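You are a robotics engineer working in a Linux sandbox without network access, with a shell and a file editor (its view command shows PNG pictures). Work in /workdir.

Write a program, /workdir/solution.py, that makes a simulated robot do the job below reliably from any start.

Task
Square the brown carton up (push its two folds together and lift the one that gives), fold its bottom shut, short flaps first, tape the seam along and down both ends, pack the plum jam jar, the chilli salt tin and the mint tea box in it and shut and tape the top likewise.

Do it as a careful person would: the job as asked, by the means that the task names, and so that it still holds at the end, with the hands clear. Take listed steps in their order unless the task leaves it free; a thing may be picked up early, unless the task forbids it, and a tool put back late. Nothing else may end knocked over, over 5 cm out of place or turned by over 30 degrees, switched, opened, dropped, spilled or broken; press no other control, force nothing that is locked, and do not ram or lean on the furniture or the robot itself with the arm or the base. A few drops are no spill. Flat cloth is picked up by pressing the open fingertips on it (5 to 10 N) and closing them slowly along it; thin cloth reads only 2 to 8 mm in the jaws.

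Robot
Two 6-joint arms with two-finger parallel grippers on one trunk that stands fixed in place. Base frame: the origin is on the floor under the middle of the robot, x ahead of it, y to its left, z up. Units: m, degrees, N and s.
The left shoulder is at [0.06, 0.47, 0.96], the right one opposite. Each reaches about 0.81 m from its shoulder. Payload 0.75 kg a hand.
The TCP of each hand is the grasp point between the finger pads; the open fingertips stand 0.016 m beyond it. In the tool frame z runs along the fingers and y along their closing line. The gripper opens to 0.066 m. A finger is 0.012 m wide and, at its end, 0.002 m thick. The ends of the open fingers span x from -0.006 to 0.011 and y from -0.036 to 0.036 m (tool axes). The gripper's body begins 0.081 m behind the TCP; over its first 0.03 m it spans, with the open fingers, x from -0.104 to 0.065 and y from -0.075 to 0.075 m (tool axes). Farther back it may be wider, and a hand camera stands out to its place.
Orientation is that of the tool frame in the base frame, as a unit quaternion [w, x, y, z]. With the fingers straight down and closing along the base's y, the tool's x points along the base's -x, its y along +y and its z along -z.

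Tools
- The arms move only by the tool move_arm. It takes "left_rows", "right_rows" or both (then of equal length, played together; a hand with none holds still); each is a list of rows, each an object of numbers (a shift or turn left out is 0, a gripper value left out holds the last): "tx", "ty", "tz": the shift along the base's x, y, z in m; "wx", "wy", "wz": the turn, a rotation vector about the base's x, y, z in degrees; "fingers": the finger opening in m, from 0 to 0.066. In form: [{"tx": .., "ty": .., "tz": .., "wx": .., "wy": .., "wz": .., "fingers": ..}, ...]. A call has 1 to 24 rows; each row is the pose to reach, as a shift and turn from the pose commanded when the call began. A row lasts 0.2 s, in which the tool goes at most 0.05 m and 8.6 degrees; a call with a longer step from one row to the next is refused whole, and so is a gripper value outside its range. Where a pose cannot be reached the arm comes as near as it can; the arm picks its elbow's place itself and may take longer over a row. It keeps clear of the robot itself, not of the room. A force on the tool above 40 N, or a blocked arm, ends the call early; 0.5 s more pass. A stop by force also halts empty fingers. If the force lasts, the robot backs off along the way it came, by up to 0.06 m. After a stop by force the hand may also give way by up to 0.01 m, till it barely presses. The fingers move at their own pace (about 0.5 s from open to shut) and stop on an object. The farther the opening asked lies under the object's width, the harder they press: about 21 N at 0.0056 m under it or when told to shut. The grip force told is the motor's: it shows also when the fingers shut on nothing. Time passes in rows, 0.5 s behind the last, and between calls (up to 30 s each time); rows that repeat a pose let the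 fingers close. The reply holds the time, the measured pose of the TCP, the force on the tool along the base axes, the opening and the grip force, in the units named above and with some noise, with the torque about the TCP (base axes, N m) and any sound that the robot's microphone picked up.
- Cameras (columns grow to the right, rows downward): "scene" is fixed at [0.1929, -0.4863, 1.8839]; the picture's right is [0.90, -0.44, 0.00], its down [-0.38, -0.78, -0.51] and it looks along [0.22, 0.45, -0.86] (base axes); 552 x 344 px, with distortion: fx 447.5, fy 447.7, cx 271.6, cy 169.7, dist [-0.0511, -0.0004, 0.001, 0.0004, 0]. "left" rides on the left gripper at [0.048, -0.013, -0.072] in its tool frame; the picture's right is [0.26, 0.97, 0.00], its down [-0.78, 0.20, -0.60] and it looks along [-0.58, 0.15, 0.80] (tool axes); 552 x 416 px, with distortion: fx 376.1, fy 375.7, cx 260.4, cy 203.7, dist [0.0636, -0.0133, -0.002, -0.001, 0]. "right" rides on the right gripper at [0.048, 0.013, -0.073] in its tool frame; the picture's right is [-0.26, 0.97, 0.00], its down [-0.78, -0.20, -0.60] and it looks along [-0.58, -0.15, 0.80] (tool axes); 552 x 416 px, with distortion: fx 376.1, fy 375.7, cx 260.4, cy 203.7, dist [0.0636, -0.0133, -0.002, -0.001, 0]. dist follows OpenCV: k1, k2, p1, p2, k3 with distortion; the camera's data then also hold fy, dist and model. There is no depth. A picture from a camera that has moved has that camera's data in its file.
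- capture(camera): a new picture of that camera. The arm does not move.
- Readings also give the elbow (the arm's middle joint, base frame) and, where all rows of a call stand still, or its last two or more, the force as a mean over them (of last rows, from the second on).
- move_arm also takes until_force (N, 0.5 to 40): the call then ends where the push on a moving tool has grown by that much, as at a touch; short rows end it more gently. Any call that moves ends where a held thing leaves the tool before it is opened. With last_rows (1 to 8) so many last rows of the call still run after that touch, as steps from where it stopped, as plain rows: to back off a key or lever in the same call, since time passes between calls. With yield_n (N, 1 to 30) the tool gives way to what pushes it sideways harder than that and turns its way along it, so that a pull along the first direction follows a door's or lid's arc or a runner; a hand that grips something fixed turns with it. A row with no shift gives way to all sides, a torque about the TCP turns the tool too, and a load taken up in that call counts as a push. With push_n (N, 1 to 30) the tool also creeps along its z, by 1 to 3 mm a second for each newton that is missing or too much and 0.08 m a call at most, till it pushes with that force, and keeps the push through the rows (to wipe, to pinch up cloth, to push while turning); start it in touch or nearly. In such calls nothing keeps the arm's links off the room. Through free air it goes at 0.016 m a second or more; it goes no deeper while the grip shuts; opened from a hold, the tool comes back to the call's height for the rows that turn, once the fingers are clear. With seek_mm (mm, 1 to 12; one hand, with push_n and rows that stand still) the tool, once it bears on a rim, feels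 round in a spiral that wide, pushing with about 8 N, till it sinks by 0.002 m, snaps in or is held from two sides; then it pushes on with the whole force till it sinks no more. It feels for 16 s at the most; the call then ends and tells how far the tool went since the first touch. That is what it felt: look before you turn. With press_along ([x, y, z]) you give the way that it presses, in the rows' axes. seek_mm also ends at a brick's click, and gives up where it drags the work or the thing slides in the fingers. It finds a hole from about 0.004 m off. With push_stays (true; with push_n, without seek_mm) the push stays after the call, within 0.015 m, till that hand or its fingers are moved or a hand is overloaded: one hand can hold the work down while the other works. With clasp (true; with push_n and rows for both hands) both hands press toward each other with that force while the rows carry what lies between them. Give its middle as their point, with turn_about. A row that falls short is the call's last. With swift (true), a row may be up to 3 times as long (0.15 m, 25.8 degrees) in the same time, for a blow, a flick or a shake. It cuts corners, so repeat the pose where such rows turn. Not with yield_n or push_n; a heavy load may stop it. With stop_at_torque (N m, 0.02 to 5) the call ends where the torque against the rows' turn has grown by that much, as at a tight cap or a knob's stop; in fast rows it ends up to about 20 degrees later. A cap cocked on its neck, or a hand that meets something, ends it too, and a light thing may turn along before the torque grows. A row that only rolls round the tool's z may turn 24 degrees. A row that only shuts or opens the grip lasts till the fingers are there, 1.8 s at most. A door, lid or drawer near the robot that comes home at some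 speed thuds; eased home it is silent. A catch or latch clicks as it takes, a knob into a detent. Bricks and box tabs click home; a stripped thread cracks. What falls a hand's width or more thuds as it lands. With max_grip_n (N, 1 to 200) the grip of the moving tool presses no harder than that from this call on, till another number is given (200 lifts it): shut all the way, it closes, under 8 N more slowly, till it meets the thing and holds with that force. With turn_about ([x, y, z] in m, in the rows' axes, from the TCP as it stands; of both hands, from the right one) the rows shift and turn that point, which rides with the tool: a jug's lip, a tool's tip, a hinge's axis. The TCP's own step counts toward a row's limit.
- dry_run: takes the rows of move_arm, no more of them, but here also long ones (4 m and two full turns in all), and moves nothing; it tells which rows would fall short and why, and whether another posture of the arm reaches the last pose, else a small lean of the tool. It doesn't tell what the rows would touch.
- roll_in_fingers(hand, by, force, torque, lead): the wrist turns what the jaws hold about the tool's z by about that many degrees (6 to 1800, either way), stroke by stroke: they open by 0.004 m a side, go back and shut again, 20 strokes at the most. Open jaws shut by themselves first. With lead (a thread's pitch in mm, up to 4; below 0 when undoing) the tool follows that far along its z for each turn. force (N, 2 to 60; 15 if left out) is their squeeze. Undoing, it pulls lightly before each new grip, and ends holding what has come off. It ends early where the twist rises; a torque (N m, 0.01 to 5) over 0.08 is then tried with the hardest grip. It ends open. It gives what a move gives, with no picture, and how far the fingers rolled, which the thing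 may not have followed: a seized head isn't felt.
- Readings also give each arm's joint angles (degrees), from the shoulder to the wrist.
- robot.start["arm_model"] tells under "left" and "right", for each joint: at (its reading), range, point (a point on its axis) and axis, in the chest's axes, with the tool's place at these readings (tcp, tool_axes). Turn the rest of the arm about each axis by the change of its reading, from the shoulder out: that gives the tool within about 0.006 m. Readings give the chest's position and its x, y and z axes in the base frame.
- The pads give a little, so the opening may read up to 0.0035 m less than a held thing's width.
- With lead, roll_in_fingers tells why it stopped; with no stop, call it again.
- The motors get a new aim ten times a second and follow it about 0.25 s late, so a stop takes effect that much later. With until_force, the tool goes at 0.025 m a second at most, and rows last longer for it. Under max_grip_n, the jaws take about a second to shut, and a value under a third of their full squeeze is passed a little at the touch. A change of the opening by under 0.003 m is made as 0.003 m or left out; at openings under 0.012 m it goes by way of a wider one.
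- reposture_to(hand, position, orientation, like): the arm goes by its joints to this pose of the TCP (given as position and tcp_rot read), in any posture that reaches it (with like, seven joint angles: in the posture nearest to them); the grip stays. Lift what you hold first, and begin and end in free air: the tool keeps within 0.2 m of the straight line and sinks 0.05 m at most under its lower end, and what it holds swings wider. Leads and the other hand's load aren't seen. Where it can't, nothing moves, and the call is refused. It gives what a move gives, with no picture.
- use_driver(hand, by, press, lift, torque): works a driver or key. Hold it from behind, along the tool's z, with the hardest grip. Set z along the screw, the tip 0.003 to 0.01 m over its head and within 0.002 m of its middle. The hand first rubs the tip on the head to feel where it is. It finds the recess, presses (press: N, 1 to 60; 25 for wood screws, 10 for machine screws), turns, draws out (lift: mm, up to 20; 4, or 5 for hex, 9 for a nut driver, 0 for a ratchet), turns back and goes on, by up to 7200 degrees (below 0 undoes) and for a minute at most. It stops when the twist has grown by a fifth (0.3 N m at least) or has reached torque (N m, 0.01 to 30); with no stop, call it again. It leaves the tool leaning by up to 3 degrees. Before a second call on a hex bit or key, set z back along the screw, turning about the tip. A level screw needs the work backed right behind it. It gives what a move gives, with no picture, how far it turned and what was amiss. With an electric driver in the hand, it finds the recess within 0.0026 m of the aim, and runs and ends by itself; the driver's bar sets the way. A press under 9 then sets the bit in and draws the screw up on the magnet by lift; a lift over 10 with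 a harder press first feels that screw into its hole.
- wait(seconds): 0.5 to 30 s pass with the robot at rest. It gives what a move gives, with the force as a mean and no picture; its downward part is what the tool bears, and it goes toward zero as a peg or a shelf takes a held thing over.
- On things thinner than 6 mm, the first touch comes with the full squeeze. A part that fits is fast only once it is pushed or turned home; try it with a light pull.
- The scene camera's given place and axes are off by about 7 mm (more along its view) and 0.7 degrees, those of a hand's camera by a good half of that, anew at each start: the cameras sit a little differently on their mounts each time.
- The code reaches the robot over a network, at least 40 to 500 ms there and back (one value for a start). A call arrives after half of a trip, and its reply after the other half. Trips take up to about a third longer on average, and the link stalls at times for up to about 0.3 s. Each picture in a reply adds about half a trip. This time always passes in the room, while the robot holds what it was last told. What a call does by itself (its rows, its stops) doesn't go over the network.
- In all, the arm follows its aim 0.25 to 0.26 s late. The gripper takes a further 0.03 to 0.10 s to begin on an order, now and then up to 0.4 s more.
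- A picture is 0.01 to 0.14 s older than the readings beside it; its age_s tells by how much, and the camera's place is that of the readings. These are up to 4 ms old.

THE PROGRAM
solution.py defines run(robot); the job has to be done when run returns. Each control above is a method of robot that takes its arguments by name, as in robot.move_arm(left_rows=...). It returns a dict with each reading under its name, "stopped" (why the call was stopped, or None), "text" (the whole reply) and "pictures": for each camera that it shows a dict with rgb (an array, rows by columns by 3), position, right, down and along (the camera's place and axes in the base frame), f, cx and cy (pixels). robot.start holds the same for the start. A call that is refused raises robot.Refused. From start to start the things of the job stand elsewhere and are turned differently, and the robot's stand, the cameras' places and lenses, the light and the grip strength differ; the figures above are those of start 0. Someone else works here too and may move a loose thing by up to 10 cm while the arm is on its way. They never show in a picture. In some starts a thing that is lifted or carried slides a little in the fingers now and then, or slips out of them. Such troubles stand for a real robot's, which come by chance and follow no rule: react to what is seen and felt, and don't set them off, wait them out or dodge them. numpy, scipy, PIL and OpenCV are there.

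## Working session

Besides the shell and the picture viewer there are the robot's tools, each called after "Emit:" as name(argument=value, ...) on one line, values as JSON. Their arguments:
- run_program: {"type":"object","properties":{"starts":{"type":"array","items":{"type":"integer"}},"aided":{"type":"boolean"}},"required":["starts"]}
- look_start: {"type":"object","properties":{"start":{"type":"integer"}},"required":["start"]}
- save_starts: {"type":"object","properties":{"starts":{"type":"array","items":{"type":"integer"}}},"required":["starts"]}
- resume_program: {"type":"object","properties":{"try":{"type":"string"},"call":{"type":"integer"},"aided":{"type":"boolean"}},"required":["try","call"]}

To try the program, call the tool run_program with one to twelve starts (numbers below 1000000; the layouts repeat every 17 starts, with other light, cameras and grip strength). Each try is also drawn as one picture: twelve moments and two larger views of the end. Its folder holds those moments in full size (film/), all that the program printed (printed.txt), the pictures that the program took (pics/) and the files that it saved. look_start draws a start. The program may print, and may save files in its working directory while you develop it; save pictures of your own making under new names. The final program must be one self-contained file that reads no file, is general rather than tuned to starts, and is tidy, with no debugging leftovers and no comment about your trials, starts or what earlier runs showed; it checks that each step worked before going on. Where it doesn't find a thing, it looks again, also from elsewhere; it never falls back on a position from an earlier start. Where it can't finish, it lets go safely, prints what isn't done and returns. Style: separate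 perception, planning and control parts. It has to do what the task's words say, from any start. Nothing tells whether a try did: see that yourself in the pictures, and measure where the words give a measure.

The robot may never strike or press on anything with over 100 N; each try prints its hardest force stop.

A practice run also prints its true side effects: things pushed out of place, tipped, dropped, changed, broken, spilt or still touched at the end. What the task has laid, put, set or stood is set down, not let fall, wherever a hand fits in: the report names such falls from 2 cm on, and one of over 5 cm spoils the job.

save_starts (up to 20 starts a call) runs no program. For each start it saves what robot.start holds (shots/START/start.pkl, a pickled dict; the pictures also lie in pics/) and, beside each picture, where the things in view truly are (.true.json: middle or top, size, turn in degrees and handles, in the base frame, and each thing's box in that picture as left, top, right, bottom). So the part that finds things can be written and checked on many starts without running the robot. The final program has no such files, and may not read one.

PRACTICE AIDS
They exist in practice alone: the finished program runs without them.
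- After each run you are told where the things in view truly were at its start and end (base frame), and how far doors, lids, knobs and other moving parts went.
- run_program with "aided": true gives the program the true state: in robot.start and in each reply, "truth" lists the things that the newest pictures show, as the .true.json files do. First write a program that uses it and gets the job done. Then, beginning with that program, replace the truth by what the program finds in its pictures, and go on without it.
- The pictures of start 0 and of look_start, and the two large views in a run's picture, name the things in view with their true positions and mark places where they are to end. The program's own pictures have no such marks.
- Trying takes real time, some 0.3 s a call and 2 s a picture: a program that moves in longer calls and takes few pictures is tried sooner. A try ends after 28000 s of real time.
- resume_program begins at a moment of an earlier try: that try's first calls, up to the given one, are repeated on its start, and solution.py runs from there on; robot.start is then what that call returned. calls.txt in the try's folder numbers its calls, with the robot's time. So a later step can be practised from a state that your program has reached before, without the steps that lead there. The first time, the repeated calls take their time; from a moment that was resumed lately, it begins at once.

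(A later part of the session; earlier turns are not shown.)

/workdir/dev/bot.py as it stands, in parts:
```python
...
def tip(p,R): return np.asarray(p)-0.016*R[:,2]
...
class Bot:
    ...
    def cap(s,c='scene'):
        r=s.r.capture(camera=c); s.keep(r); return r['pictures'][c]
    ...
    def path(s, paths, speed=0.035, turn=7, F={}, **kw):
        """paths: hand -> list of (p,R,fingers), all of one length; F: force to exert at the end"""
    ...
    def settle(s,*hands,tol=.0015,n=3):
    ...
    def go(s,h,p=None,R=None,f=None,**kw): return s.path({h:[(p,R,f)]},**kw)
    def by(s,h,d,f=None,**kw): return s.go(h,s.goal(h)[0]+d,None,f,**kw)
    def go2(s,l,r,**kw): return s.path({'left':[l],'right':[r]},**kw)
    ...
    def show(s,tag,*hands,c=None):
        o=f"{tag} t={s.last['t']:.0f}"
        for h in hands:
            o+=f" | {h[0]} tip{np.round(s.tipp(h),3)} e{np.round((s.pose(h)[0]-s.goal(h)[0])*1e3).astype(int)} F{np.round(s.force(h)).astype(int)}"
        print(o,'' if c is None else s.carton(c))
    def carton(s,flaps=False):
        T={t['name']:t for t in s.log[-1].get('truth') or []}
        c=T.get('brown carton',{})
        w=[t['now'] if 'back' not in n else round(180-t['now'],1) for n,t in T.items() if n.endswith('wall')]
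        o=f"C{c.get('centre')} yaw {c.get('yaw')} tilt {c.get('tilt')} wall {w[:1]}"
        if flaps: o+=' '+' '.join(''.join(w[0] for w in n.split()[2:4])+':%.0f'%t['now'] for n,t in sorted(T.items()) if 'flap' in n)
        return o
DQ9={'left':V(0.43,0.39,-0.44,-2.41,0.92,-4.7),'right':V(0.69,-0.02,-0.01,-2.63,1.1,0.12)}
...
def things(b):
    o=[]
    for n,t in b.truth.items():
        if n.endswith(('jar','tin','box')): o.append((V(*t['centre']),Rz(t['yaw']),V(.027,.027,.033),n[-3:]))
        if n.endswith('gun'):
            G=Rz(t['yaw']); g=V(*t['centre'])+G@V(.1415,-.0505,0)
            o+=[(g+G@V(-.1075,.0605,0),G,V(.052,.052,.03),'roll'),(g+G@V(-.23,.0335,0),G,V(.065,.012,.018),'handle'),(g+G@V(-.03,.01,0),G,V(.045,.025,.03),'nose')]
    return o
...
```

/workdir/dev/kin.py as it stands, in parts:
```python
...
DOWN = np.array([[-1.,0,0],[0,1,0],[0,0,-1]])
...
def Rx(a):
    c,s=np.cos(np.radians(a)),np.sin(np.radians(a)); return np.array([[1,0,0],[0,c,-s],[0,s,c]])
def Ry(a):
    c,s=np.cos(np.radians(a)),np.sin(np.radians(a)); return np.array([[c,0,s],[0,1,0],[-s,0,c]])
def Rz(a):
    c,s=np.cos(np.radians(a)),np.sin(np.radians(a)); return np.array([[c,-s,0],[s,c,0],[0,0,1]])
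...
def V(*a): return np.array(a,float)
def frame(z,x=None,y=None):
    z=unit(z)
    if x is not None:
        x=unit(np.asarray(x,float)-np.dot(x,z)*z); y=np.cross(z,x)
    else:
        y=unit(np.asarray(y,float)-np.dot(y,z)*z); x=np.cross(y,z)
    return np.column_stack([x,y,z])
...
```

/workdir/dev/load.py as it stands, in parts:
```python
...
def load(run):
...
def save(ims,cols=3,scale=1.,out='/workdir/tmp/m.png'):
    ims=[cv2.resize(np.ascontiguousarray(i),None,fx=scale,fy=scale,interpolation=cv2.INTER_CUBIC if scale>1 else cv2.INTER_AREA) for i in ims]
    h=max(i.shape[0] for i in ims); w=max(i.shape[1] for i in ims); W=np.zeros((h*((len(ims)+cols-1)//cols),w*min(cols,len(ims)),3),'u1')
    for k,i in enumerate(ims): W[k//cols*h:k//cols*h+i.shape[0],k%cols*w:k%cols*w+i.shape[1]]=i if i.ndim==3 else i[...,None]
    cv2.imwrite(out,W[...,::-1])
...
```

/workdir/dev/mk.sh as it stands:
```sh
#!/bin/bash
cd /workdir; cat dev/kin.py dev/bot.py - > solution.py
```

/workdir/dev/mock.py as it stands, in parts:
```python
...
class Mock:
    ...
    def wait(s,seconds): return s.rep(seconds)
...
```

Emit:
resume_program(try="027_start9", call=43, aided=true)

```text
start 9: the program ran to its end; ended at 134 s after 12 calls; force stops 0; side effects: carton back is still touched; carton back bottom is still touched; carton front bottom is still touched; picture: runs/030_start9/film.png
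truly, at the start (base frame, m): brown carton middle [0.415, 0.07, 0.742], turned -90.0 degrees; plum jam jar middle [0.583, -0.303, 0.775], turned 97.0 degrees; brown carton inside top [0.372, 0.07, 0.818], turned -90.0 degrees; chilli salt tin middle [0.494, -0.313, 0.77], turned 97.0 degrees; mint tea box middle [0.404, -0.324, 0.777], turned 97.0 degrees; brown carton left bottom flap middle [0.332, 0.1, 0.748], turned to 0.0 degrees (shut 90.0, open 0.0); brown carton front bottom flap middle [0.328, 0.07, 0.742], turned to 0.0 degrees (shut 90.0, open 0.0); brown carton left wall middle [0.415, 0.1, 0.748], turned to 2.0 degrees (shut 90.0, open 0.0); pantry tray middle [0.494, -0.313, 0.746], turned 97.0 degrees; brown carton right wall middle [0.414, -0.11, 0.744], turned to 2.0 degrees (shut 90.0, open 0.0); brown carton left top flap middle [0.497, 0.1, 0.748], turned to 0.0 degrees (shut 90.0, open 0.0); brown carton front top flap middle [0.501, 0.07, 0.742], turned to 0.0 degrees (shut 90.0, open 0.0); brown carton back wall middle [0.414, -0.08, 0.751], turned to 178.0 degrees (shut 90.0, open 0.0); brown carton back bottom flap middle [0.328, -0.08, 0.751], turned to 0.0 degrees (shut 90.0, open 0.0); brown carton back top flap middle [0.501, -0.08, 0.751], turned to 0.0 degrees (shut 90.0, open 0.0); red tape gun middle [0.456, 0.35, 0.769], turned 0.0 degrees
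truly, at the end (base frame, m): brown carton middle [0.448, 0.092, 0.782], turned -90.0 degrees; plum jam jar middle [0.583, -0.303, 0.775], turned 97.0 degrees; chilli salt tin middle [0.494, -0.313, 0.77], turned 97.0 degrees; mint tea box middle [0.404, -0.324, 0.777], turned 97.0 degrees; brown carton front bottom flap middle [0.363, 0.088, 0.791], turned to 10.3 degrees (shut 90.0, open 0.0); brown carton back bottom flap middle [0.368, 0.093, 0.938], turned to 0.6 degrees (shut 90.0, open 0.0); brown carton back wall middle [0.454, 0.094, 0.935], turned to 67.6 degrees (shut 90.0, open 0.0); brown carton right bottom flap middle [0.368, -0.009, 0.823], turned to -1.6 degrees (shut 90.0, open 0.0); brown carton left bottom flap middle [0.369, 0.191, 0.899], turned to 0.1 degrees (shut 90.0, open 0.0); brown carton right wall middle [0.451, -0.007, 0.82], turned to 112.4 degrees (shut 90.0, open 0.0); brown carton back top flap middle [0.54, 0.095, 0.932], turned to 0.0 degrees (shut 90.0, open 0.0); brown carton left wall middle [0.451, 0.192, 0.896], turned to 112.4 degrees (shut 90.0, open 0.0); brown carton front top flap middle [0.534, 0.092, 0.779], turned to 1.4 degrees (shut 90.0, open 0.0); brown carton left top flap middle [0.534, 0.193, 0.893], turned to 0.0 degrees (shut 90.0, open 0.0); red tape gun middle [0.456, 0.35, 0.769], turned 0.0 degrees; pantry tray middle [0.494, -0.313, 0.746], turned 97.0 degrees
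truly, parts that move: brown carton left bottom flap turns from 90 (shut) to 0 (open) degrees: 0 at the start, 0 to 0.1 on the way, 0.1 at the end; brown carton front bottom flap turns from 90 (shut) to 0 (open) degrees: 0 at the start, -0.1 to 10.3 on the way, 10.3 at the end; brown carton left wall turns from 90 (shut) to 0 (open) degrees: 2 at the start, 2 to 112.4 on the way, 112.4 at the end; brown carton right wall turns from 90 (shut) to 0 (open) degrees: 2 at the start, 2 to 112.4 on the way, 112.4 at the end; brown carton left top flap turns from 90 (shut) to 0 (open) degrees: 0 at the start, 0 to 0 on the way, 0 at the end; brown carton front top flap turns from 90 (shut) to 0 (open) degrees: 0 at the start, 0 to 1.4 on the way, 1.4 at the end; brown carton back wall turns from 90 (shut) to 0 (open) degrees: 178 at the start, 67.6 to 178 on the way, 67.6 at the end; brown carton back bottom flap turns from 90 (shut) to 0 (open) degrees: 0 at the start, 0 to 0.6 on the way, 0.6 at the end
press t=124 | r tip[0.425 0.002 0.898] e[ 4 -2  9] F[4 4 7] C[0.482, 0.076, 0.745] yaw -90.0 tilt 4 wall [93.4]
open t=128 | l tip[0.359 0.113 0.753] e[ 4  3 -1] F[ 2 -4 -4] C[0.477, 0.077, 0.743] yaw -90.0 tilt 2 wall [93.1] bb:0 bt:0 fb:5 ft:0 lb:0 lt:0 rb:-0 rt:-0
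back t=131 | l tip[0.345 0.116 0.755] e[7 5 0] F[ 4 -3 -4] C[0.462, 0.081, 0.742] yaw -89.0 tilt 0 wall [93.4] bb:0 bt:0 fb:5 ft:0 lb:0 lt:0 rb:-0 rt:-0
off t=133 | l tip[0.333 0.118 0.821] e[ 7  7 -5] F[ 6 -4 -7] C[0.448, 0.092, 0.781] yaw -90.0 tilt 21 wall [112.4]
```

```bash
cd /workdir; python3 - <<'EOF'
exec(open('dev/load.py').read())
L,v=load('030')
save([x['rgb'][::-1,::-1][60:300,120:460] for x in v[:4]],2,2)
EOF
```

```text
(no output)
```

View /workdir/tmp/m.png

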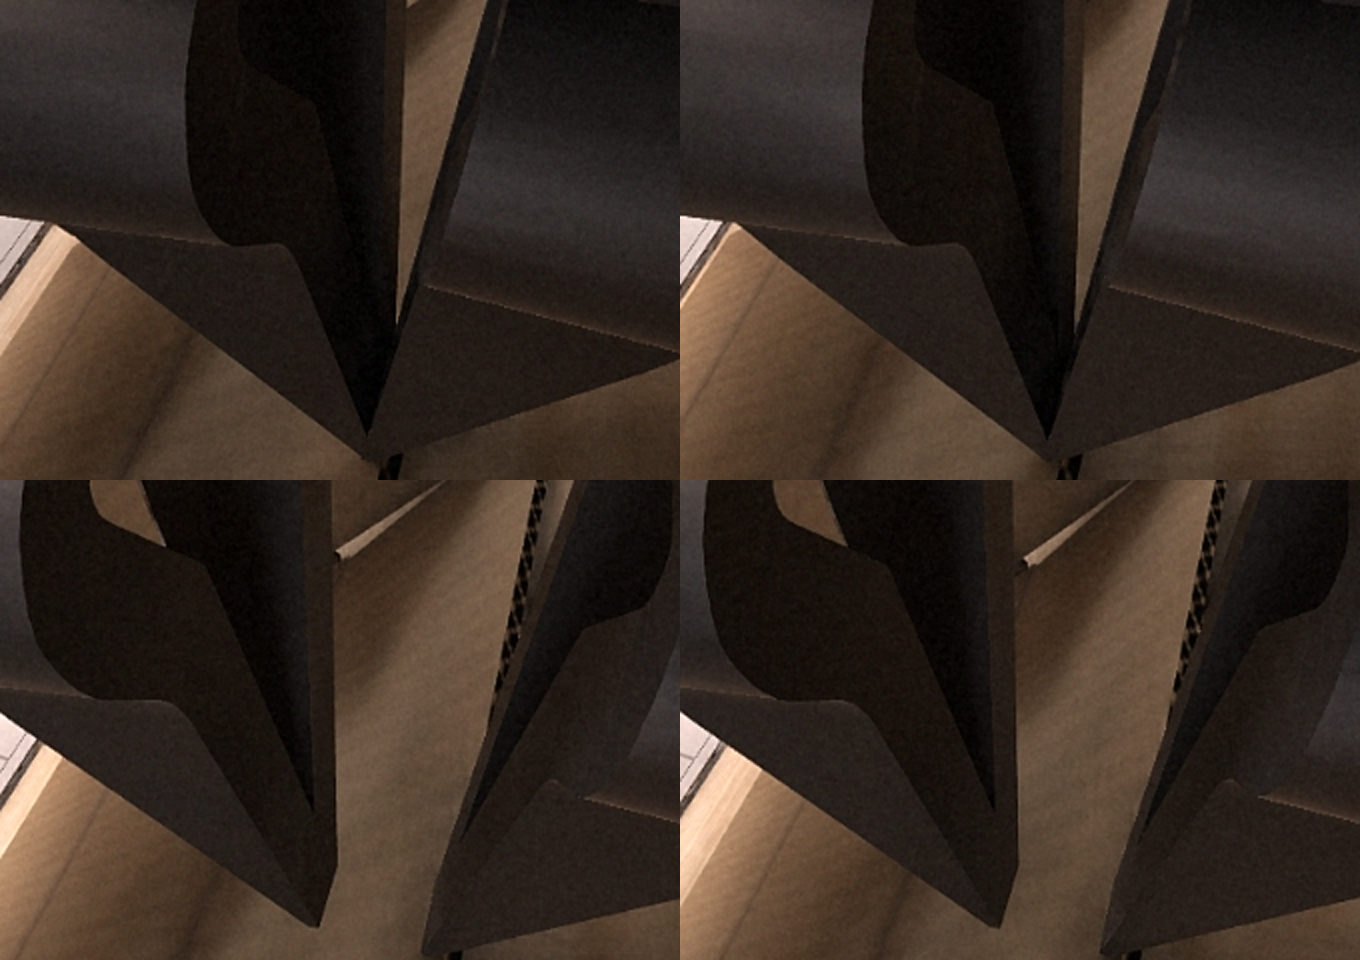

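```bash
cd /workdir; for r in 019 020 021 022 023 024; do echo == $r; sed -n '/^def run/,$p' runs/${r}_start9/solution.py | cut -c1-220 | head -24; cut -c1-190 runs/${r}_start9/printed.txt | head -14; done 2>&1 | head -170
```

```text
== 019
def run(robot,S):
    b=S['b']=Bot(robot,DQ9)
    X=.4145; RL=Rx(-20)@DOWN; RR=Rx(20)@DOWN
    b.go2((V(X,.15,.86),RL,0),(V(X,-.16,.86),RR,0))
    P=lambda x,z:((tip(V(x,.13,z),RL),RL,0),(tip(V(x,-.14,z),RR),RR,0))
    b.go2(*P(X,.765)); b.settle(L,R); F={L:V(0,0,-4),R:V(0,0,-4)}
    b.go2(*P(X,.751),speed=.005,F=F); b.go2(*P(X+.035,.751),speed=.008,F=F); b.show('drag',L,R); b.go2(*P(X+.035,.80)); b.cap(); print(b.carton())
    X,c=b.truth['brown carton left wall']['centre'][:2]; c-=.03
    if X<.42: X=.45
    yr=c-.257; xe=X-.1195
    RL=Ry(-20)@frame([0,0,-1],x=[0,1,0]); RR=Rx(30)@DOWN
    b.go2((tip(V(xe-.012,c,.80),RL),RL,0),(tip(V(X-.025,yr-.01,.80),RR),RR,0))
    b.go2((tip(V(xe-.012,c,.765),RL),RL,0),(tip(V(X-.025,yr-.01,.765),RR),RR,0)); b.settle(L,R); b.show('settled',L,R)
    b.go2((tip(V(xe-.012,c,.7465),RL),RL,0),(tip(V(X-.025,yr-.01,.739),RR),RR,0),speed=.006); b.show('low',L,R)
    b.by(L,V(.014,0,0),speed=.004); b.show('in',L,c=0)
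    b.by(L,V(0,0,-.004),F={L:V(0,0,-14)}); b.show('pin',L,c=1); b.cap(L)
    b.by(R,V(0,.012,0),speed=.004); b.show('under',R,c=0)
    y0=yr+.002
    def arc(a):
        Rr=Rx(30+min(a,25))@DOWN
        return (tip(V(X-.025,y0+.003+.15*(1-np.cos(np.radians(a))),.741+.15*np.sin(np.radians(a))),Rr),Rr,0)
    a=0
    for top in (10,20,30,45,30,15,0):
        b.path({R:[arc(k) for k in np.linspace(a,top,6)[1:]]},speed=.008); a=top; b.cap(); b.show('a%d'%a,R,c=1)
drag t=9 | l tip[0.445 0.132 0.749] e[-4  1 -1] F[-5  4  6] | r tip[ 0.445 -0.141  0.751] e[-4 -1  0] F[-6 -4  8] 
C[0.447, 0.071, 0.742] yaw -91.0 tilt 0 wall [2.0]
settled t=19 | l tip[0.316 0.071 0.765] e[-1  0  0] F[ 0 -1  1] | r tip[ 0.424 -0.196  0.766] e[1 0 1] F[ 0  1 -3] 
low t=21 | l tip[0.315 0.072 0.746] e[-1  1  0] F[0 0 1] | r tip[ 0.426 -0.194  0.746] e[3 2 7] F[-6 -6 13] 
in t=22 | l tip[0.327 0.069 0.747] e[-4 -2  0] F[-3  4  2] C[0.453, 0.072, 0.745] yaw -91.0 tilt 2 wall [2.0]
pin t=24 | l tip[0.326 0.071 0.741] e[-4  0 -2] F[-5  7 19] C[0.453, 0.072, 0.745] yaw -91.0 tilt 2 wall [2.0] bb:0 bt:0 fb:-0 ft:0 lb:0 lt:0
under t=26 | r tip[ 0.43  -0.188  0.746] e[ 7 -5  7] F[-4 -6 11] CNone yaw None tilt None wall [2.0]
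a10 t=28 | r tip[ 0.423 -0.178  0.767] e[0 1 0] F[ 3  2 -1] CNone yaw None tilt None wall [2.0] bb:0 bt:0 fb:-0 ft:0 lb:0 lt:0 rb:0
a20 t=30 | r tip[ 0.423 -0.171  0.793] e[0 1 1] F[ 3  1 -2] CNone yaw None tilt None wall [2.0] bb:0 bt:0 fb:-0 ft:0 lb:0 lt:0 rb:0
a30 t=33 | r tip[ 0.423 -0.163  0.815] e[ 0 -2 -1] F[ 0  0 -2] CNone yaw None tilt None wall [2.0] bb:0 bt:0 fb:-0 ft:0 lb:0 lt:0 rb:0
a45 t=36 | r tip[ 0.424 -0.138  0.846] e[ 1 -1 -1] F[ 1  0 -2] CNone yaw None tilt None wall [2.0] bb:0 bt:0 fb:-0 ft:0 lb:0 lt:0 rb:0
a30 t=38 | r tip[ 0.423 -0.161  0.817] e[0 0 1] F[0 0 1] CNone yaw None tilt None wall [2.0] bb:0 bt:0 fb:-0 ft:0 lb:0 lt:0 rb:0
a15 t=41 | r tip[ 0.424 -0.177  0.781] e[ 1 -1  1] F[-3 -1  1] CNone yaw None tilt None wall [2.0] bb:0 bt:0 fb:-0 ft:0 lb:0 lt:0 rb:0
a0 t=43 | r tip[ 0.426 -0.181  0.746] e[3 0 5] F[-4 -4  9] CNone yaw None tilt None wall [2.0] bb:0 bt:0 fb:-0 ft:0 lb:0 lt:0 rb:0
== 020
def run(robot,S):
    b=S['b']=Bot(robot,DQ9,'019_start9'); b.cap()
    c=b.truth['brown carton']; print(b.carton()); A=Rz(c['yaw']+90); O=V(*c['centre'][:2],0); W=lambda x,y,z:O+A@V(x,y,z)
    RL=A@Ry(-20)@frame([0,0,-1],x=[0,1,0]); RR=A@Rx(22)@DOWN; xe=-.1195; yr=-.257
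    b.go2((tip(W(xe-.012,0,.80),RL),RL,0),(tip(W(-.025,yr-.012,.80),RR),RR,0))
    b.go2((tip(W(xe-.012,0,.765),RL),RL,0),(tip(W(-.025,yr-.014,.765),RR),RR,0)); b.settle(L,R); b.show('settled',L,R)
    b.go2((tip(W(xe-.012,0,.7465),RL),RL,0),(tip(W(-.025,yr-.014,.740),RR),RR,0),speed=.006); b.show('low',L,R)
    b.by(L,A@V(.014,0,0),speed=.004); b.show('in',L,c=0)
    b.by(L,V(0,0,-.004),F={L:V(0,0,-12)}); b.show('pin',L,c=1); b.cap(L); b.cap(R)
    b.by(R,A@V(0,.019,0),speed=.004); b.show('under',R,c=0)
    def arc(a):
        Rr=A@Rx(22+min(a,35))@DOWN
        return (tip(W(-.025,yr+.006+.15*(1-np.cos(np.radians(a))),.741+.15*np.sin(np.radians(a))),Rr),Rr,0)
    a=0
    for top in (10,20,30,45,30,15,0):
        b.path({R:[arc(k) for k in np.linspace(a,top,6)[1:]]},speed=.008); a=top; b.cap(); b.show('a%d'%a,R,c=1)
C[0.447, 0.071, 0.742] yaw -91.0 tilt 0 wall [2.0]
settled t=19 | l tip[0.315 0.073 0.766] e[-1  0  1] F[ 2 -4 -3] | r tip[ 0.417 -0.2    0.764] e[ 0 -1 -1] F[ 1  1 -2] 
low t=21 | l tip[0.315 0.075 0.747] e[0 1 0] F[-1  0  0] | r tip[ 0.417 -0.2    0.746] e[ 0 -1  6] F[-6 -5 14] 
in t=22 | l tip[0.327 0.072 0.746] e[-2 -1  0] F[-3  3  1] C[0.453, 0.072, 0.745] yaw -92.0 tilt 2 wall [2.0]
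pin t=24 | l tip[0.327 0.074 0.741] e[-2  1 -2] F[-4  4 14] C[0.454, 0.072, 0.745] yaw -92.0 tilt 2 wall [2.0] bb:0 bt:0 fb:0 ft:0 lb:0 lt:0
under t=27 | r tip[ 0.426 -0.187  0.745] e[ 8 -6  5] F[-2 -5  9] CNone yaw None tilt None wall [2.0]
a10 t=29 | r tip[ 0.418 -0.177  0.766] e[ 0  0 -1] F[ 2  2 -2] CNone yaw None tilt None wall [2.0] bb:0 bt:0 fb:0 ft:0 lb:0 lt:0 rb:0
a20 t=31 | r tip[ 0.419 -0.171  0.792] e[ 1 -1  0] F[ 2  1 -2] CNone yaw None tilt None wall [2.0] bb:0 bt:0 fb:0 ft:0 lb:0 lt:0 rb:0
a30 t=34 | r tip[ 0.418 -0.16   0.817] e[0 0 1] F[0 0 0] CNone yaw None tilt None wall [2.0] bb:0 bt:0 fb:0 ft:0 lb:0 lt:0 rb:0
a45 t=36 | r tip[ 0.42  -0.137  0.846] e[ 1 -2 -1] F[ 0  0 -2] CNone yaw None tilt None wall [2.0] bb:0 bt:0 fb:0 ft:0 lb:0 lt:0 rb:0
a30 t=39 | r tip[ 0.421 -0.161  0.815] e[ 2 -2 -1] F[ 2  0 -2] CNone yaw None tilt None wall [2.0] bb:0 bt:0 fb:0 ft:0 lb:0 lt:0 rb:0
a15 t=42 | r tip[ 0.42  -0.176  0.779] e[ 2 -2 -1] F[-3 -1  2] CNone yaw None tilt None wall [2.0] bb:0 bt:0 fb:0 ft:0 lb:0 lt:0 rb:0
a0 t=44 | r tip[ 0.421 -0.18   0.746] e[ 3 -1  5] F[-4 -4  8] CNone yaw None tilt None wall [2.0] bb:0 bt:0 fb:0 ft:0 lb:0 lt:0 rb:0
== 021
def run(robot,S):
    b=S['b']=Bot(robot,DQ9,'019_start9'); b.q[R]=b.q[R]-b.dq[R]+DQ9[R]; b.dq=DQ9; b.cap()
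    c=b.truth['brown carton']; print(b.carton()); A=Rz(c['yaw']+90); O=V(*c['centre'][:2],0); W=lambda x,y,z:O+A@V(x,y,z)
    RL=A@Ry(-20)@frame([0,0,-1],x=[0,1,0]); RR=A@Rx(22)@DOWN; xe=-.1195; yr=-.257
    b.go2((tip(W(xe-.012,0,.80),RL),RL,0),(tip(W(-.025,yr-.012,.80),RR),RR,0))
    b.go2((tip(W(xe-.012,0,.765),RL),RL,0),(tip(W(-.025,yr-.014,.765),RR),RR,0)); b.settle(L,R); b.show('settled',L,R)
    b.go2((tip(W(xe-.012,0,.7465),RL),RL,0),(tip(W(-.025,yr-.014,.740),RR),RR,0),speed=.006); b.show('low',L,R)
    b.by(L,A@V(.014,0,0),speed=.004); b.show('in',L,c=0)
    b.by(L,V(0,0,-.004),F={L:V(0,0,-12)}); b.show('pin',L,c=1); b.cap(L); b.cap(R)
    b.by(R,A@V(0,.019,0),speed=.004); b.show('under',R,c=0)
    def arc(a):
        Rr=A@Rx(22+min(a,35))@DOWN
        return (tip(W(-.025,yr+.006+.15*(1-np.cos(np.radians(a))),.741+.15*np.sin(np.radians(a))),Rr),Rr,0)
    a=0
    for top in (10,20,30,45,30,15,0):
        b.path({R:[arc(k) for k in np.linspace(a,top,6)[1:]]},speed=.008); a=top; b.cap(); b.show('a%d'%a,R,c=1)
C[0.447, 0.071, 0.742] yaw -91.0 tilt 0 wall [2.0]
settled t=19 | l tip[0.315 0.074 0.765] e[-1  0  0] F[ 2 -4 -3] | r tip[ 0.416 -0.2    0.764] e[-1  0 -1] F[-2 -1  1] 
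low t=21 | l tip[0.316 0.075 0.747] e[0 2 1] F[-1  0  2] | r tip[ 0.422 -0.193  0.754] e[ 4  6 14] F[-8 -1 24] 
in t=22 | l tip[0.329 0.073 0.747] e[-1  0  1] F[-2  3  0] C[0.451, 0.07, 0.742] yaw -92.0 tilt 0 wall [2.0]
pin t=24 | l tip[0.328 0.074 0.744] e[-1  1  1] F[-6  8 20] C[0.451, 0.07, 0.742] yaw -92.0 tilt 0 wall [2.0] bb:0 bt:0 fb:-0 ft:0 lb:0 lt:0
under t=27 | r tip[ 0.425 -0.182  0.753] e[ 7 -2 13] F[-9 -8 23] CNone yaw None tilt None wall [2.0]
a10 t=29 | r tip[ 0.419 -0.175  0.771] e[2 2 4] F[4 2 0] CNone yaw None tilt None wall [2.0] bb:0 bt:0 fb:-0 ft:0 lb:0 lt:0 rb:-0
a20 t=31 | r tip[ 0.417 -0.17   0.793] e[0 1 1] F[ 3  2 -3] CNone yaw None tilt None wall [2.0] bb:0 bt:0 fb:-0 ft:0 lb:0 lt:0 rb:-0
a30 t=34 | r tip[ 0.417 -0.159  0.816] e[-1  1  0] F[ 2  1 -1] CNone yaw None tilt None wall [2.0] bb:0 bt:0 fb:-0 ft:0 lb:0 lt:0 rb:-0
a45 t=37 | r tip[ 0.419 -0.136  0.847] e[ 0 -1  0] F[ 0  0 -2] CNone yaw None tilt None wall [2.0] bb:0 bt:0 fb:-0 ft:0 lb:0 lt:0 rb:-0
a30 t=39 | r tip[ 0.419 -0.161  0.815] e[ 1 -1 -1] F[ 0  0 -2] CNone yaw None tilt None wall [2.0] bb:0 bt:0 fb:-0 ft:0 lb:0 lt:0 rb:-0
a15 t=42 | r tip[ 0.418 -0.175  0.78 ] e[ 0 -1  0] F[-2 -3  1] CNone yaw None tilt None wall [2.0] bb:0 bt:0 fb:-0 ft:0 lb:0 lt:0 rb:-0
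a0 t=45 | r tip[ 0.423 -0.179  0.751] e[ 5  1 10] F[-8 -7 18] CNone yaw None tilt None wall [2.0] bb:0 bt:0 fb:-0 ft:0 lb:0 lt:0 rb:0
== 022
def run(robot,S):
    b=S['b']=Bot(robot,DQ9,'019_start9'); b.q[R]=b.q[R]-b.dq[R]+DQ9[R]; b.dq=DQ9; b.cap()
    c=b.truth['brown carton']; print(b.carton()); A=Rz(c['yaw']+90); O=V(*c['centre'][:2],0); W=lambda x,y,z:O+A@V(x,y,z)
    RL=A@Ry(-20)@frame([0,0,-1],x=[0,1,0]); RR=A@Rx(22)@DOWN; xe=-.1195; yr=-.257
    hook=lambda p,Rr:(p-Rr@V(0,-.033,.016),Rr,.066)
    b.go2((tip(W(xe-.012,0,.80),RL),RL,0),hook(W(-.025,yr-.01,.80),RR))
    b.go2((tip(W(xe-.012,0,.765),RL),RL,0),hook(W(-.025,yr-.01,.765),RR)); b.settle(L,R); b.show('settled',L,R)
    b.go2((tip(W(xe-.012,0,.7465),RL),RL,0),hook(W(-.025,yr-.01,.7415),RR),speed=.006); b.show('low',L,R)
    b.by(L,A@V(.014,0,0),speed=.004); b.show('in',L,c=0)
    b.by(L,V(0,0,-.003),F={L:V(0,0,-10)}); b.show('pin',L,c=1); b.cap(L); b.cap(R)
    b.by(R,A@V(0,.017,0),speed=.004); b.show('under',R,c=0); b.cap(R)
    def arc(a):
        Rr=A@Rx(22+min(a,20))@DOWN
        return hook(W(-.025,yr+.008+.15*(1-np.cos(np.radians(a))),.741+.15*np.sin(np.radians(a))),Rr)
    a=0
    for top in (10,20,30,45,30,15,0):
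        b.path({R:[arc(k) for k in np.linspace(a,top,6)[1:]]},speed=.008); a=top; b.cap(R); b.show('a%d'%a,R,c=1)
C[0.447, 0.071, 0.742] yaw -91.0 tilt 0 wall [2.0]
settled t=16 | l tip[0.315 0.073 0.766] e[-1 -1  1] F[2 0 1] | r tip[ 0.417 -0.165  0.778] e[-1  0  0] F[0 0 1] 
low t=18 | l tip[0.315 0.073 0.748] e[-1  0  1] F[1 2 2] | r tip[ 0.417 -0.165  0.754] e[-1  0  0] F[-1 -1  4] 
in t=20 | l tip[0.326 0.071 0.747] e[-4 -2  0] F[-2  3  0] C[0.448, 0.07, 0.742] yaw -91.0 tilt 0 wall [2.0]
pin t=21 | l tip[0.325 0.072 0.744] e[-4 -1  1] F[-3  4 14] C[0.448, 0.07, 0.742] yaw -91.0 tilt 0 wall [2.0] bb:0 bt:0 fb:-0 ft:0 lb:0 lt:0
under t=24 | r tip[ 0.421 -0.155  0.754] e[ 3 -7  0] F[-4 -6  6] CNone yaw None tilt None wall [2.0]
a10 t=27 | r tip[ 0.42  -0.154  0.78 ] e[ 2 -6 -4] F[ 4  1 -4] CNone yaw None tilt None wall [9.9] bb:0 bt:0 fb:-0 ft:0 lb:1 lt:0 rb:-0 rt:-0
a20 t=30 | r tip[ 0.42  -0.148  0.813] e[ 2 -4 -1] F[ 3  2 -2] CNone yaw None tilt None wall [4.5] bb:0 bt:0 fb:-1 ft:-0 lb:1 lt:0 rb:-0 rt:-0
a30 t=32 | r tip[ 0.419 -0.135  0.836] e[ 0 -2 -2] F[ 0 -1 -3] CNone yaw None tilt None wall [4.8] bb:0 bt:0 fb:-1 ft:-0 lb:1 lt:0 rb:-0 rt:-0
a45 t=35 | r tip[ 0.426 -0.119  0.865] e[  6 -10  -4] F[ 1 -3 -1] CNone yaw None tilt None wall [2.0] bb:2 bt:0 fb:2 ft:-0 lb:-1 lt:0 rb:-2 rt:-0
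a30 t=37 | r tip[ 0.417 -0.133  0.838] e[-1  0  0] F[0 0 2] CNone yaw None tilt None wall [2.0] bb:-1 bt:-0 fb:1 ft:0 lb:-1 lt:-1 rb:1 rt:0
a15 t=40 | r tip[ 0.419 -0.148  0.799] e[ 0 -2  0] F[-2 -1  2] CNone yaw None tilt None wall [2.0] bb:-1 bt:-0 fb:1 ft:0 lb:-1 lt:-1 rb:1 rt:0
a0 t=44 | r tip[ 0.419 -0.148  0.754] e[ 1 -1  1] F[-4 -2  3] CNone yaw None tilt None wall [2.0] bb:-1 bt:-0 fb:1 ft:0 lb:-1 lt:-1 rb:1 rt:0
== 023
def run(robot,S):
    b=S['b']=Bot(robot,DQ9,'019_start9'); b.q[R]=b.q[R]-b.dq[R]+DQ9[R]; b.dq=DQ9; b.cap()
    c=b.truth['brown carton']; print(b.carton()); A=Rz(c['yaw']+90); O=V(*c['centre'][:2],0); W=lambda x,y,z:O+A@V(x,y,z)
    RL=A@Ry(-20)@frame([0,0,-1],x=[0,1,0]); RR=A@Rx(22)@DOWN; xe=-.1195; yr=-.257
    hook=lambda p,Rr:(p-Rr@V(0,-.033,.016),Rr,.066)
    b.go2((tip(W(xe-.012,.05,.80),RL),RL,0),hook(W(-.035,yr-.01,.80),RR))
    b.go2((tip(W(xe-.012,.05,.765),RL),RL,0),hook(W(-.035,yr-.01,.765),RR)); b.settle(L,R)
    b.go2((tip(W(xe-.012,.05,.7465),RL),RL,0),hook(W(-.035,yr-.01,.7415),RR),speed=.006)
    b.by(L,A@V(.014,0,0),speed=.004)
    b.by(L,V(0,0,-.003),F={L:V(0,0,-20)}); b.show('pin',L,c=1)
    def arc(a):
        Rr=A@Rx(22+min(a,20))@DOWN
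        return hook(W(-.035,yr+.004+.15*(1-np.cos(np.radians(a))),.742+.15*np.sin(np.radians(a))),Rr)
    F={R:A@V(-3,13,0)}
    b.go(R,*arc(0),speed=.004,F=F); b.show('under',L,R,c=0)
    a=0
    for top in (4,8,14,20,30,45):
        b.path({R:[arc(k) for k in np.linspace(a,top,3)[1:]]},speed=.004,F=F); a=top; b.cap(); b.show('a%d'%a,R,c=1)
    for top in (30,15,0):
        b.path({R:[arc(k) for k in np.linspace(a,top,4)[1:]]},speed=.008); a=top; b.cap(); b.show('a%d'%a,R,c=1)
C[0.447, 0.071, 0.742] yaw -91.0 tilt 0 wall [2.0]
pin t=24 | l tip[0.33  0.125 0.743] e[0 2 0] F[-4  5 26] C[0.451, 0.07, 0.742] yaw -92.0 tilt 0 wall [2.0] bb:0 bt:0 fb:-0 ft:0 lb:0 lt:0
under t=26 | l tip[0.331 0.126 0.744] e[0 2 0] F[-5  6 31] | r tip[ 0.405 -0.151  0.756] e[-3 -1  2] F[ -4 -18   6] C[0.451, 0.072, 0.742] yaw -92.0 tilt 0 wall [2.0]
a4 t=28 | r tip[ 0.407 -0.151  0.767] e[-1  0  0] F[  6 -13  -2] C[0.452, 0.072, 0.742] yaw -91.0 tilt 0 wall [5.2] bb:0 bt:0 fb:-0 ft:0 lb:0 lt:0
a8 t=30 | r tip[ 0.407 -0.151  0.781] e[-1  0  1] F[  5 -11  -1] C[0.452, 0.073, 0.742] yaw -91.0 tilt 0 wall [9.8] bb:0 bt:0 fb:-0 ft:0 lb:0 lt:0
a14 t=33 | r tip[ 0.407 -0.151  0.794] e[-1 -1 -4] F[ 8 -9 -7] C[0.452, 0.073, 0.747] yaw -91.0 tilt 1 wall [11.1] bb:0 bt:0 fb:-1 ft:0 lb:2 lt:0
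a20 t=36 | r tip[ 0.409 -0.152  0.811] e[ 1 -4 -4] F[  8 -10  -6] C[0.453, 0.075, 0.756] yaw -91.0 tilt 3 wall [10.8] bb:0 bt:0 fb:-4 ft:0 lb:5 lt:0
   ! 38.2 ['stopped in row 3 (left hand): the force on the tool passed its limit at 43 N (the readings are from after the stop); the commanded pose is now the measured one']
a30 t=38 | r tip[ 0.411 -0.151  0.817] e[0 0 1] F[-1  0  0] C[0.453, 0.075, 0.755] yaw -90.0 tilt 4 wall [11.8] bb:0 bt:0 fb:-3 ft:0 lb:2 lt:0
a45 t=43 | r tip[ 0.403 -0.098  0.881] e[-6 15 10] F[ 2 -4 -3] C[0.457, 0.082, 0.758] yaw -88.0 tilt 9 wall [33.4] bb:-0 bt:0 fb:-2 lb:5 lt:0 rt:-0
a30 t=46 | r tip[ 0.41  -0.134  0.845] e[2 2 6] F[-1  1  2] C[0.459, 0.083, 0.752] yaw -87.0 tilt 6 wall [19.3] bb:-0 bt:0 fb:-2 ft:1 lb:1 lt:0
a15 t=49 | r tip[ 0.413 -0.148  0.809] e[4 2 8] F[-2 -2  0] C[0.459, 0.084, 0.742] yaw -87.0 tilt 0 wall [6.9] bb:-0 bt:0 fb:-0 ft:0 lb:1 lt:0
a0 t=52 | r tip[ 0.413 -0.149  0.762] e[4 2 8] F[-2 -2  1] C[0.459, 0.084, 0.742] yaw -87.0 tilt 0 wall [6.9] bb:-0 bt:0 fb:-0 ft:0 lb:1 lt:0
== 024
def run(robot,S):
    b=S['b']=Bot(robot,DQ9,'023_start9')
    b.go2((b.goal(L)[0]+V(-.01,0,.08),None,0),(b.goal(R)[0]+V(0,-.02,.1),None,.066))
    b.place(L,V(.36,.12,.93),DOWN); b.place(R,*view(R,V(.36,.12,.975),V(0,1,-.1),.33,V(0,0,-1)))
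    for yaw,f in ((0,0),(0,.066),(-90,.066),(-90,0)):
```

```bash
cd /workdir; dev/mk.sh <<'EOF'
@guarded
def run(robot,S):
    b=S['b']=Bot(robot,DQ9); b.obst=things(b)
    c=b.truth['brown carton']; A=Rz(c['yaw']+90); O=V(*c['centre'][:2],0); W=lambda x,y,z:O+A@V(x,y,z)
    def hook(p,t=18): RR=A@Rx(t)@DOWN; return (p-RR@V(0,-.025,.016),RR,.05)
    def stop(p,t=0): RL=A@Rx(-t)@frame(-Z,x=[0,-1,0]); return (p-RL@V(-.003,0,.016),RL,.05)
    sh=lambda a:-.15*(1-np.cos(np.radians(min(a,80))))*.9
    def arc(a):
        c,s=np.cos(np.radians(a)),np.sin(np.radians(a)); t=np.interp(a,[45,100],[18,45]); m=np.radians(min(t-5,90-a)); d=np.interp(a,[30,80],[.0105,.02])
        return hook(W(0,sh(a)-.105-.152*c-.002*s+d*np.sin(m),.747+.152*s-d*np.cos(m)),t)
    def left(a): return stop(W(0,sh(a)+.116,.7405),np.interp(a,[35,78],[0,28]))
    b.go2(stop(W(0,.128,.85)),hook(W(0,-.267,.85)))
    b.go2(stop(W(0,.128,.765)),hook(W(0,-.267,.765))); b.settle(L,R)
    b.go2(stop(W(0,.128,.7405)),hook(W(0,-.267,.7415)),speed=.006); b.show('low',L,R)
    def push(a):
        f=np.interp(a,[6,15,30,75],[14,9,5,4]); return {R:A@V(0,f,-f*np.tan(np.radians(a/2.4))),L:A@V(0,-f,-2)}
    b.go2(left(2),arc(2),speed=.004,F=push(0)); b.show('under',L,R,c=0)
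    a=2
    for top in (5,8,12,18,30,45,60,76):
        K=np.linspace(a,top,3)[1:]; b.path({R:[arc(k) for k in K],L:[left(k) for k in K]},speed=.005,F=push(top)); a=top
        b.cap(); b.show('a%d'%a,L,R,c=0)
    b.go(R,*arc(a),F={R:V(0,4,-8)}); b.by(L,V(0,.03,.02)); b.by(L,V(0,.1,.15)); b.cap(); b.show('alone',R,c=0)
    for top in (90,110,135):
        b.path({R:[arc(k) for k in np.linspace(a,top,4)[1:]]},speed=.01,F={R:V(0,np.interp(top,[90,135],[3,0]),-7)}); a=top; b.cap(); b.show('a%d'%a,R,c=0)
    b.wait(12)
    b.path({R:[arc(k) for k in np.linspace(135,80,8)[1:]]},speed=.012); b.by(R,V(0,-.02,.04)); b.cap(); b.show('rel',R,c=0)
EOF
python3 dev/mock.py 9
```

```text
mock done, t=45
```

Emit:
run_program(starts=[9], aided=true)

```text
start 9: the program ran to its end; ended at 65 s after 36 calls; force stops 0; side effects: none; picture: runs/031_start9/film.png
truly, at the start (base frame, m): brown carton middle [0.415, 0.07, 0.742], turned -90.0 degrees; plum jam jar middle [0.583, -0.303, 0.775], turned 97.0 degrees; brown carton inside top [0.372, 0.07, 0.818], turned -90.0 degrees; chilli salt tin middle [0.494, -0.313, 0.77], turned 97.0 degrees; mint tea box middle [0.404, -0.324, 0.777], turned 97.0 degrees; brown carton left bottom flap middle [0.332, 0.1, 0.748], turned to 0.0 degrees (shut 90.0, open 0.0); brown carton front bottom flap middle [0.328, 0.07, 0.742], turned to 0.0 degrees (shut 90.0, open 0.0); brown carton left wall middle [0.415, 0.1, 0.748], turned to 2.0 degrees (shut 90.0, open 0.0); pantry tray middle [0.494, -0.313, 0.746], turned 97.0 degrees; brown carton right wall middle [0.414, -0.11, 0.744], turned to 2.0 degrees (shut 90.0, open 0.0); brown carton left top flap middle [0.497, 0.1, 0.748], turned to 0.0 degrees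 (shut 90.0, open 0.0); brown carton front top flap middle [0.501, 0.07, 0.742], turned to 0.0 degrees (shut 90.0, open 0.0); brown carton back wall middle [0.414, -0.08, 0.751], turned to 178.0 degrees (shut 90.0, open 0.0); brown carton back bottom flap middle [0.328, -0.08, 0.751], turned to 0.0 degrees (shut 90.0, open 0.0); brown carton back top flap middle [0.501, -0.08, 0.751], turned to 0.0 degrees (shut 90.0, open 0.0); red tape gun middle [0.456, 0.35, 0.769], turned 0.0 degrees
truly, at the end (base frame, m): brown carton middle [0.419, 0.101, 0.742], turned -90.0 degrees; plum jam jar middle [0.583, -0.303, 0.775], turned 97.0 degrees; brown carton inside top [0.377, 0.101, 0.819], turned -90.0 degrees; mint tea box middle [0.404, -0.324, 0.777], turned 97.0 degrees; brown carton left wall middle [0.419, 0.131, 0.748], turned to 2.0 degrees (shut 90.0, open 0.0); brown carton left bottom flap middle [0.337, 0.132, 0.748], turned to 0.3 degrees (shut 90.0, open 0.0); brown carton left top flap middle [0.502, 0.131, 0.748], turned to 0.4 degrees (shut 90.0, open 0.0); red tape gun middle [0.456, 0.35, 0.769], turned 0.0 degrees; brown carton right wall middle [0.418, -0.079, 0.744], turned to 2.0 degrees (shut 90.0, open 0.0); brown carton back wall middle [0.418, -0.049, 0.751], turned to 178.0 degrees (shut 90.0, open 0.0); brown carton front bottom flap middle [0.333, 0.101, 0.742], turned to -0.0 degrees (shut 90.0, open 0.0); brown carton right top flap middle [0.501, -0.08, 0.744], turned to 0.2 degrees (shut 90.0, open 0.0); brown carton front top flap middle [0.506, 0.1, 0.742], turned to 0.0 degrees (shut 90.0, open 0.0); brown carton back bottom flap middle [0.332, -0.048, 0.751], turned to 0.2 degrees (shut 90.0, open 0.0); brown carton back top flap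 middle [0.505, -0.049, 0.751], turned to 0.2 degrees (shut 90.0, open 0.0); pantry tray middle [0.494, -0.313, 0.746], turned 97.0 degrees
truly, parts that move: brown carton left bottom flap turns from 90 (shut) to 0 (open) degrees: 0 at the start, 0 to 0.3 on the way, 0.3 at the end; brown carton front bottom flap turns from 90 (shut) to 0 (open) degrees: 0 at the start, 0 to 0 on the way, -0 at the end; brown carton left wall turns from 90 (shut) to 0 (open) degrees: 2 at the start, 2 to 2 on the way, 2 at the end; brown carton right wall turns from 90 (shut) to 0 (open) degrees: 2 at the start, 2 to 2 on the way, 2 at the end; brown carton left top flap turns from 90 (shut) to 0 (open) degrees: 0 at the start, 0 to 0.4 on the way, 0.4 at the end; brown carton front top flap turns from 90 (shut) to 0 (open) degrees: 0 at the start, 0 to 0.2 on the way, 0 at the end; brown carton back wall turns from 90 (shut) to 0 (open) degrees: 178 at the start, 178 to 178 on the way, 178 at the end; brown carton back bottom flap turns from 90 (shut) to 0 (open) degrees: 0 at the start, 0 to 0.2 on the way, 0.2 at the end
low t=10 | l tip[0.415 0.196 0.74 ] e[0 1 0] F[-2  1  1] | r tip[ 0.417 -0.172  0.751] e[2 1 2] F[1 0 1] 
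under t=12 | l tip[0.415 0.185 0.741] e[0 2 1] F[-7 21  8] | r tip[ 0.417 -0.161  0.753] e[2 0 3] F[ -5 -19   6] C[0.416, 0.068, 0.742] yaw -90.0 tilt 0 wall [2.0]
a5 t=13 | l tip[0.415 0.185 0.741] e[0 2 0] F[-5 20  7] | r tip[ 0.419 -0.161  0.757] e[ 3 -1 -1] F[  1 -15  -4] C[0.417, 0.068, 0.743] yaw -90.0 tilt 1 wall [2.0]
a8 t=15 | l tip[0.415 0.184 0.741] e[1 3 0] F[-5 20  7] | r tip[ 0.419 -0.161  0.765] e[ 4 -1 -1] F[  3 -14  -3] C[0.417, 0.068, 0.745] yaw -90.0 tilt 2 wall [2.0]
a12 t=18 | l tip[0.417 0.184 0.741] e[2 4 0] F[-5 16  6] | r tip[ 0.418 -0.162  0.776] e[ 3 -2 -1] F[  2 -11  -3] C[0.417, 0.067, 0.748] yaw -90.0 tilt 4 wall [2.0]
a18 t=20 | l tip[0.418 0.183 0.741] e[3 6 0] F[-5 14  7] | r tip[ 0.419 -0.162  0.792] e[ 4 -2  1] F[ 2 -9 -2] C[0.419, 0.066, 0.753] yaw -90.0 tilt 6 wall [2.0]
a30 t=23 | l tip[0.421 0.177 0.741] e[ 6 12  0] F[-5 13  7] | r tip[ 0.419 -0.165  0.819] e[ 4 -5 -1] F[ 0 -8 -2] C[0.421, 0.06, 0.761] yaw -90.0 tilt 11 wall [2.0]
a45 t=26 | l tip[0.424 0.167 0.741] e[ 9 23  0] F[-4 16  9] | r tip[ 0.422 -0.168  0.848] e[  7 -11  -1] F[ 1 -9  0] C[0.424, 0.053, 0.771] yaw -90.0 tilt 16 wall [2.0]
a60 t=29 | l tip[0.416 0.119 0.741] e[1 3 0] F[0 5 3] | r tip[ 0.415 -0.148  0.875] e[0 3 1] F[ 2  0 -1] C[0.418, 0.015, 0.794] yaw -89.0 tilt 29 wall [2.0]
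a76 t=32 | l tip[0.418 0.086 0.742] e[3 5 0] F[-2  6  5] | r tip[ 0.417 -0.151  0.892] e[ 1 -1  3] F[ 3 -2  3] C[0.422, -0.015, 0.8] yaw -90.0 tilt 34 wall [2.0]
alone t=37 | r tip[ 0.411 -0.151  0.889] e[-4  0  0] F[1 0 1] C[0.42, -0.011, 0.799] yaw -91.0 tilt 33 wall [2.0]
a90 t=40 | r tip[ 0.409 -0.131  0.886] e[-5 -1 -9] F[-3 -3  1] C[0.419, 0.014, 0.794] yaw -91.0 tilt 30 wall [2.0]
a110 t=42 | r tip[ 0.409 -0.089  0.877] e[ -5  -3 -12] F[-3 -2  2] C[0.419, 0.059, 0.79] yaw -90.0 tilt 28 wall [2.0]
a135 t=45 | r tip[ 0.41  -0.043  0.845] e[ -5  -6 -13] F[-3 -3  1] C[0.419, 0.116, 0.781] yaw -90.0 tilt 22 wall [2.0]
rel t=64 | r tip[ 0.414 -0.17   0.932] e[-1  1  1] F[ 1  1 -1] C[0.419, 0.101, 0.742] yaw -90.0 tilt 0 wall [2.0]
```

```bash
cd /workdir; dev/mk.sh <<'EOF'
@guarded
def run(robot,S):
    b=S['b']=Bot(robot,DQ9); b.obst=things(b)
    X=.4145; RL=Rx(-20)@DOWN; RR=Rx(15)@DOWN
    b.go2((V(X,.15,.86),RL,0),(V(X,-.13,.86),RR,0))
    P=lambda x,z,y=0:((tip(V(x,.13+y,z),RL),RL,0),(tip(V(x,-.11+y,z),RR),RR,0))
    b.go2(*P(X,.765)); b.settle(L,R); F={L:V(0,0,-4),R:V(0,0,-4)}
    b.go2(*P(X,.751),speed=.005,F=F); b.go2(*P(X+.06,.751,-.02),speed=.008,F=F); b.go2(*P(X+.06,.80)); b.cap()
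    c=b.truth['brown carton']; print(b.carton()); A=Rz(c['yaw']+90); O=V(max(c['centre'][0],.465),c['centre'][1],0); W=lambda x,y,z:O+A@V(x,y,z)
    RL=A@Ry(-45)@frame([0,0,-1],x=[0,1,0]); xe=-.1195; yr=-.257; yp=.01
    def hook(p,t=18): RR=A@Rx(t)@DOWN; return (p-RR@V(0,-.025,.016),RR,.05)
    b.go2((tip(W(xe-.008,yp,.80),RL),RL,0),hook(W(-.04,yr-.01,.80)))
    b.go2((tip(W(xe-.008,yp,.765),RL),RL,0),hook(W(-.04,yr-.01,.765))); b.settle(L,R)
    b.go2((tip(W(xe-.008,yp,.7475),RL),RL,0),hook(W(-.04,yr-.01,.7415)),speed=.006)
    b.by(L,A@V(.010,0,0),speed=.004)
    b.by(L,V(0,0,-.002),F={L:V(0,0,-7)}); b.show('pin',L,c=1)
    def arc(a,h=0):
        c,s=np.cos(np.radians(a)),np.sin(np.radians(a)); t=np.interp(a,[45,100],[18,45]); m=np.radians(min(t-5,90-a)); d=np.interp(a,[30,80],[.0105,.02])
        return hook(W(-.04,-.105-.152*c-.002*s+d*np.sin(m),.747+.152*s-d*np.cos(m)+h),t)
    def push(a): return {R:A@(V(-.3,1,0)+V(0,0,-.6)*min(a/60,1))*np.interp(a,[8,30,60],[5,3,2])}
    b.go(R,*arc(2),speed=.004,F=push(0)); b.show('under',L,R,c=0)
    a=2
    for top in (8,15,30,60,90):
        b.path({R:[arc(k) for k in np.linspace(a,top,4)[1:]]},speed=.006,F=push(top)); a=top
        b.cap(); b.show('a%d'%a,L,R,c=0)
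    b.path({R:[arc(k) for k in np.linspace(90,135,8)[1:]]},speed=.01,F={R:V(0,1,-3)}); b.wait(13); b.cap(); b.show('over',L,R,c=0)
    b.by(L,V(0,0,.005)); b.by(L,V(-.018,0,.002),speed=.006); b.by(L,V(-.012,0,.07)); b.cap(); b.show("off",c=0)
    b.path({R:[arc(k) for k in np.linspace(135,78,8)[1:]]},speed=.012); b.by(R,V(0,-.02,.04)); b.cap(); b.show('rel',R,c=0)
EOF
python3 dev/mock.py 9
```

```text
mock done, t=55
```

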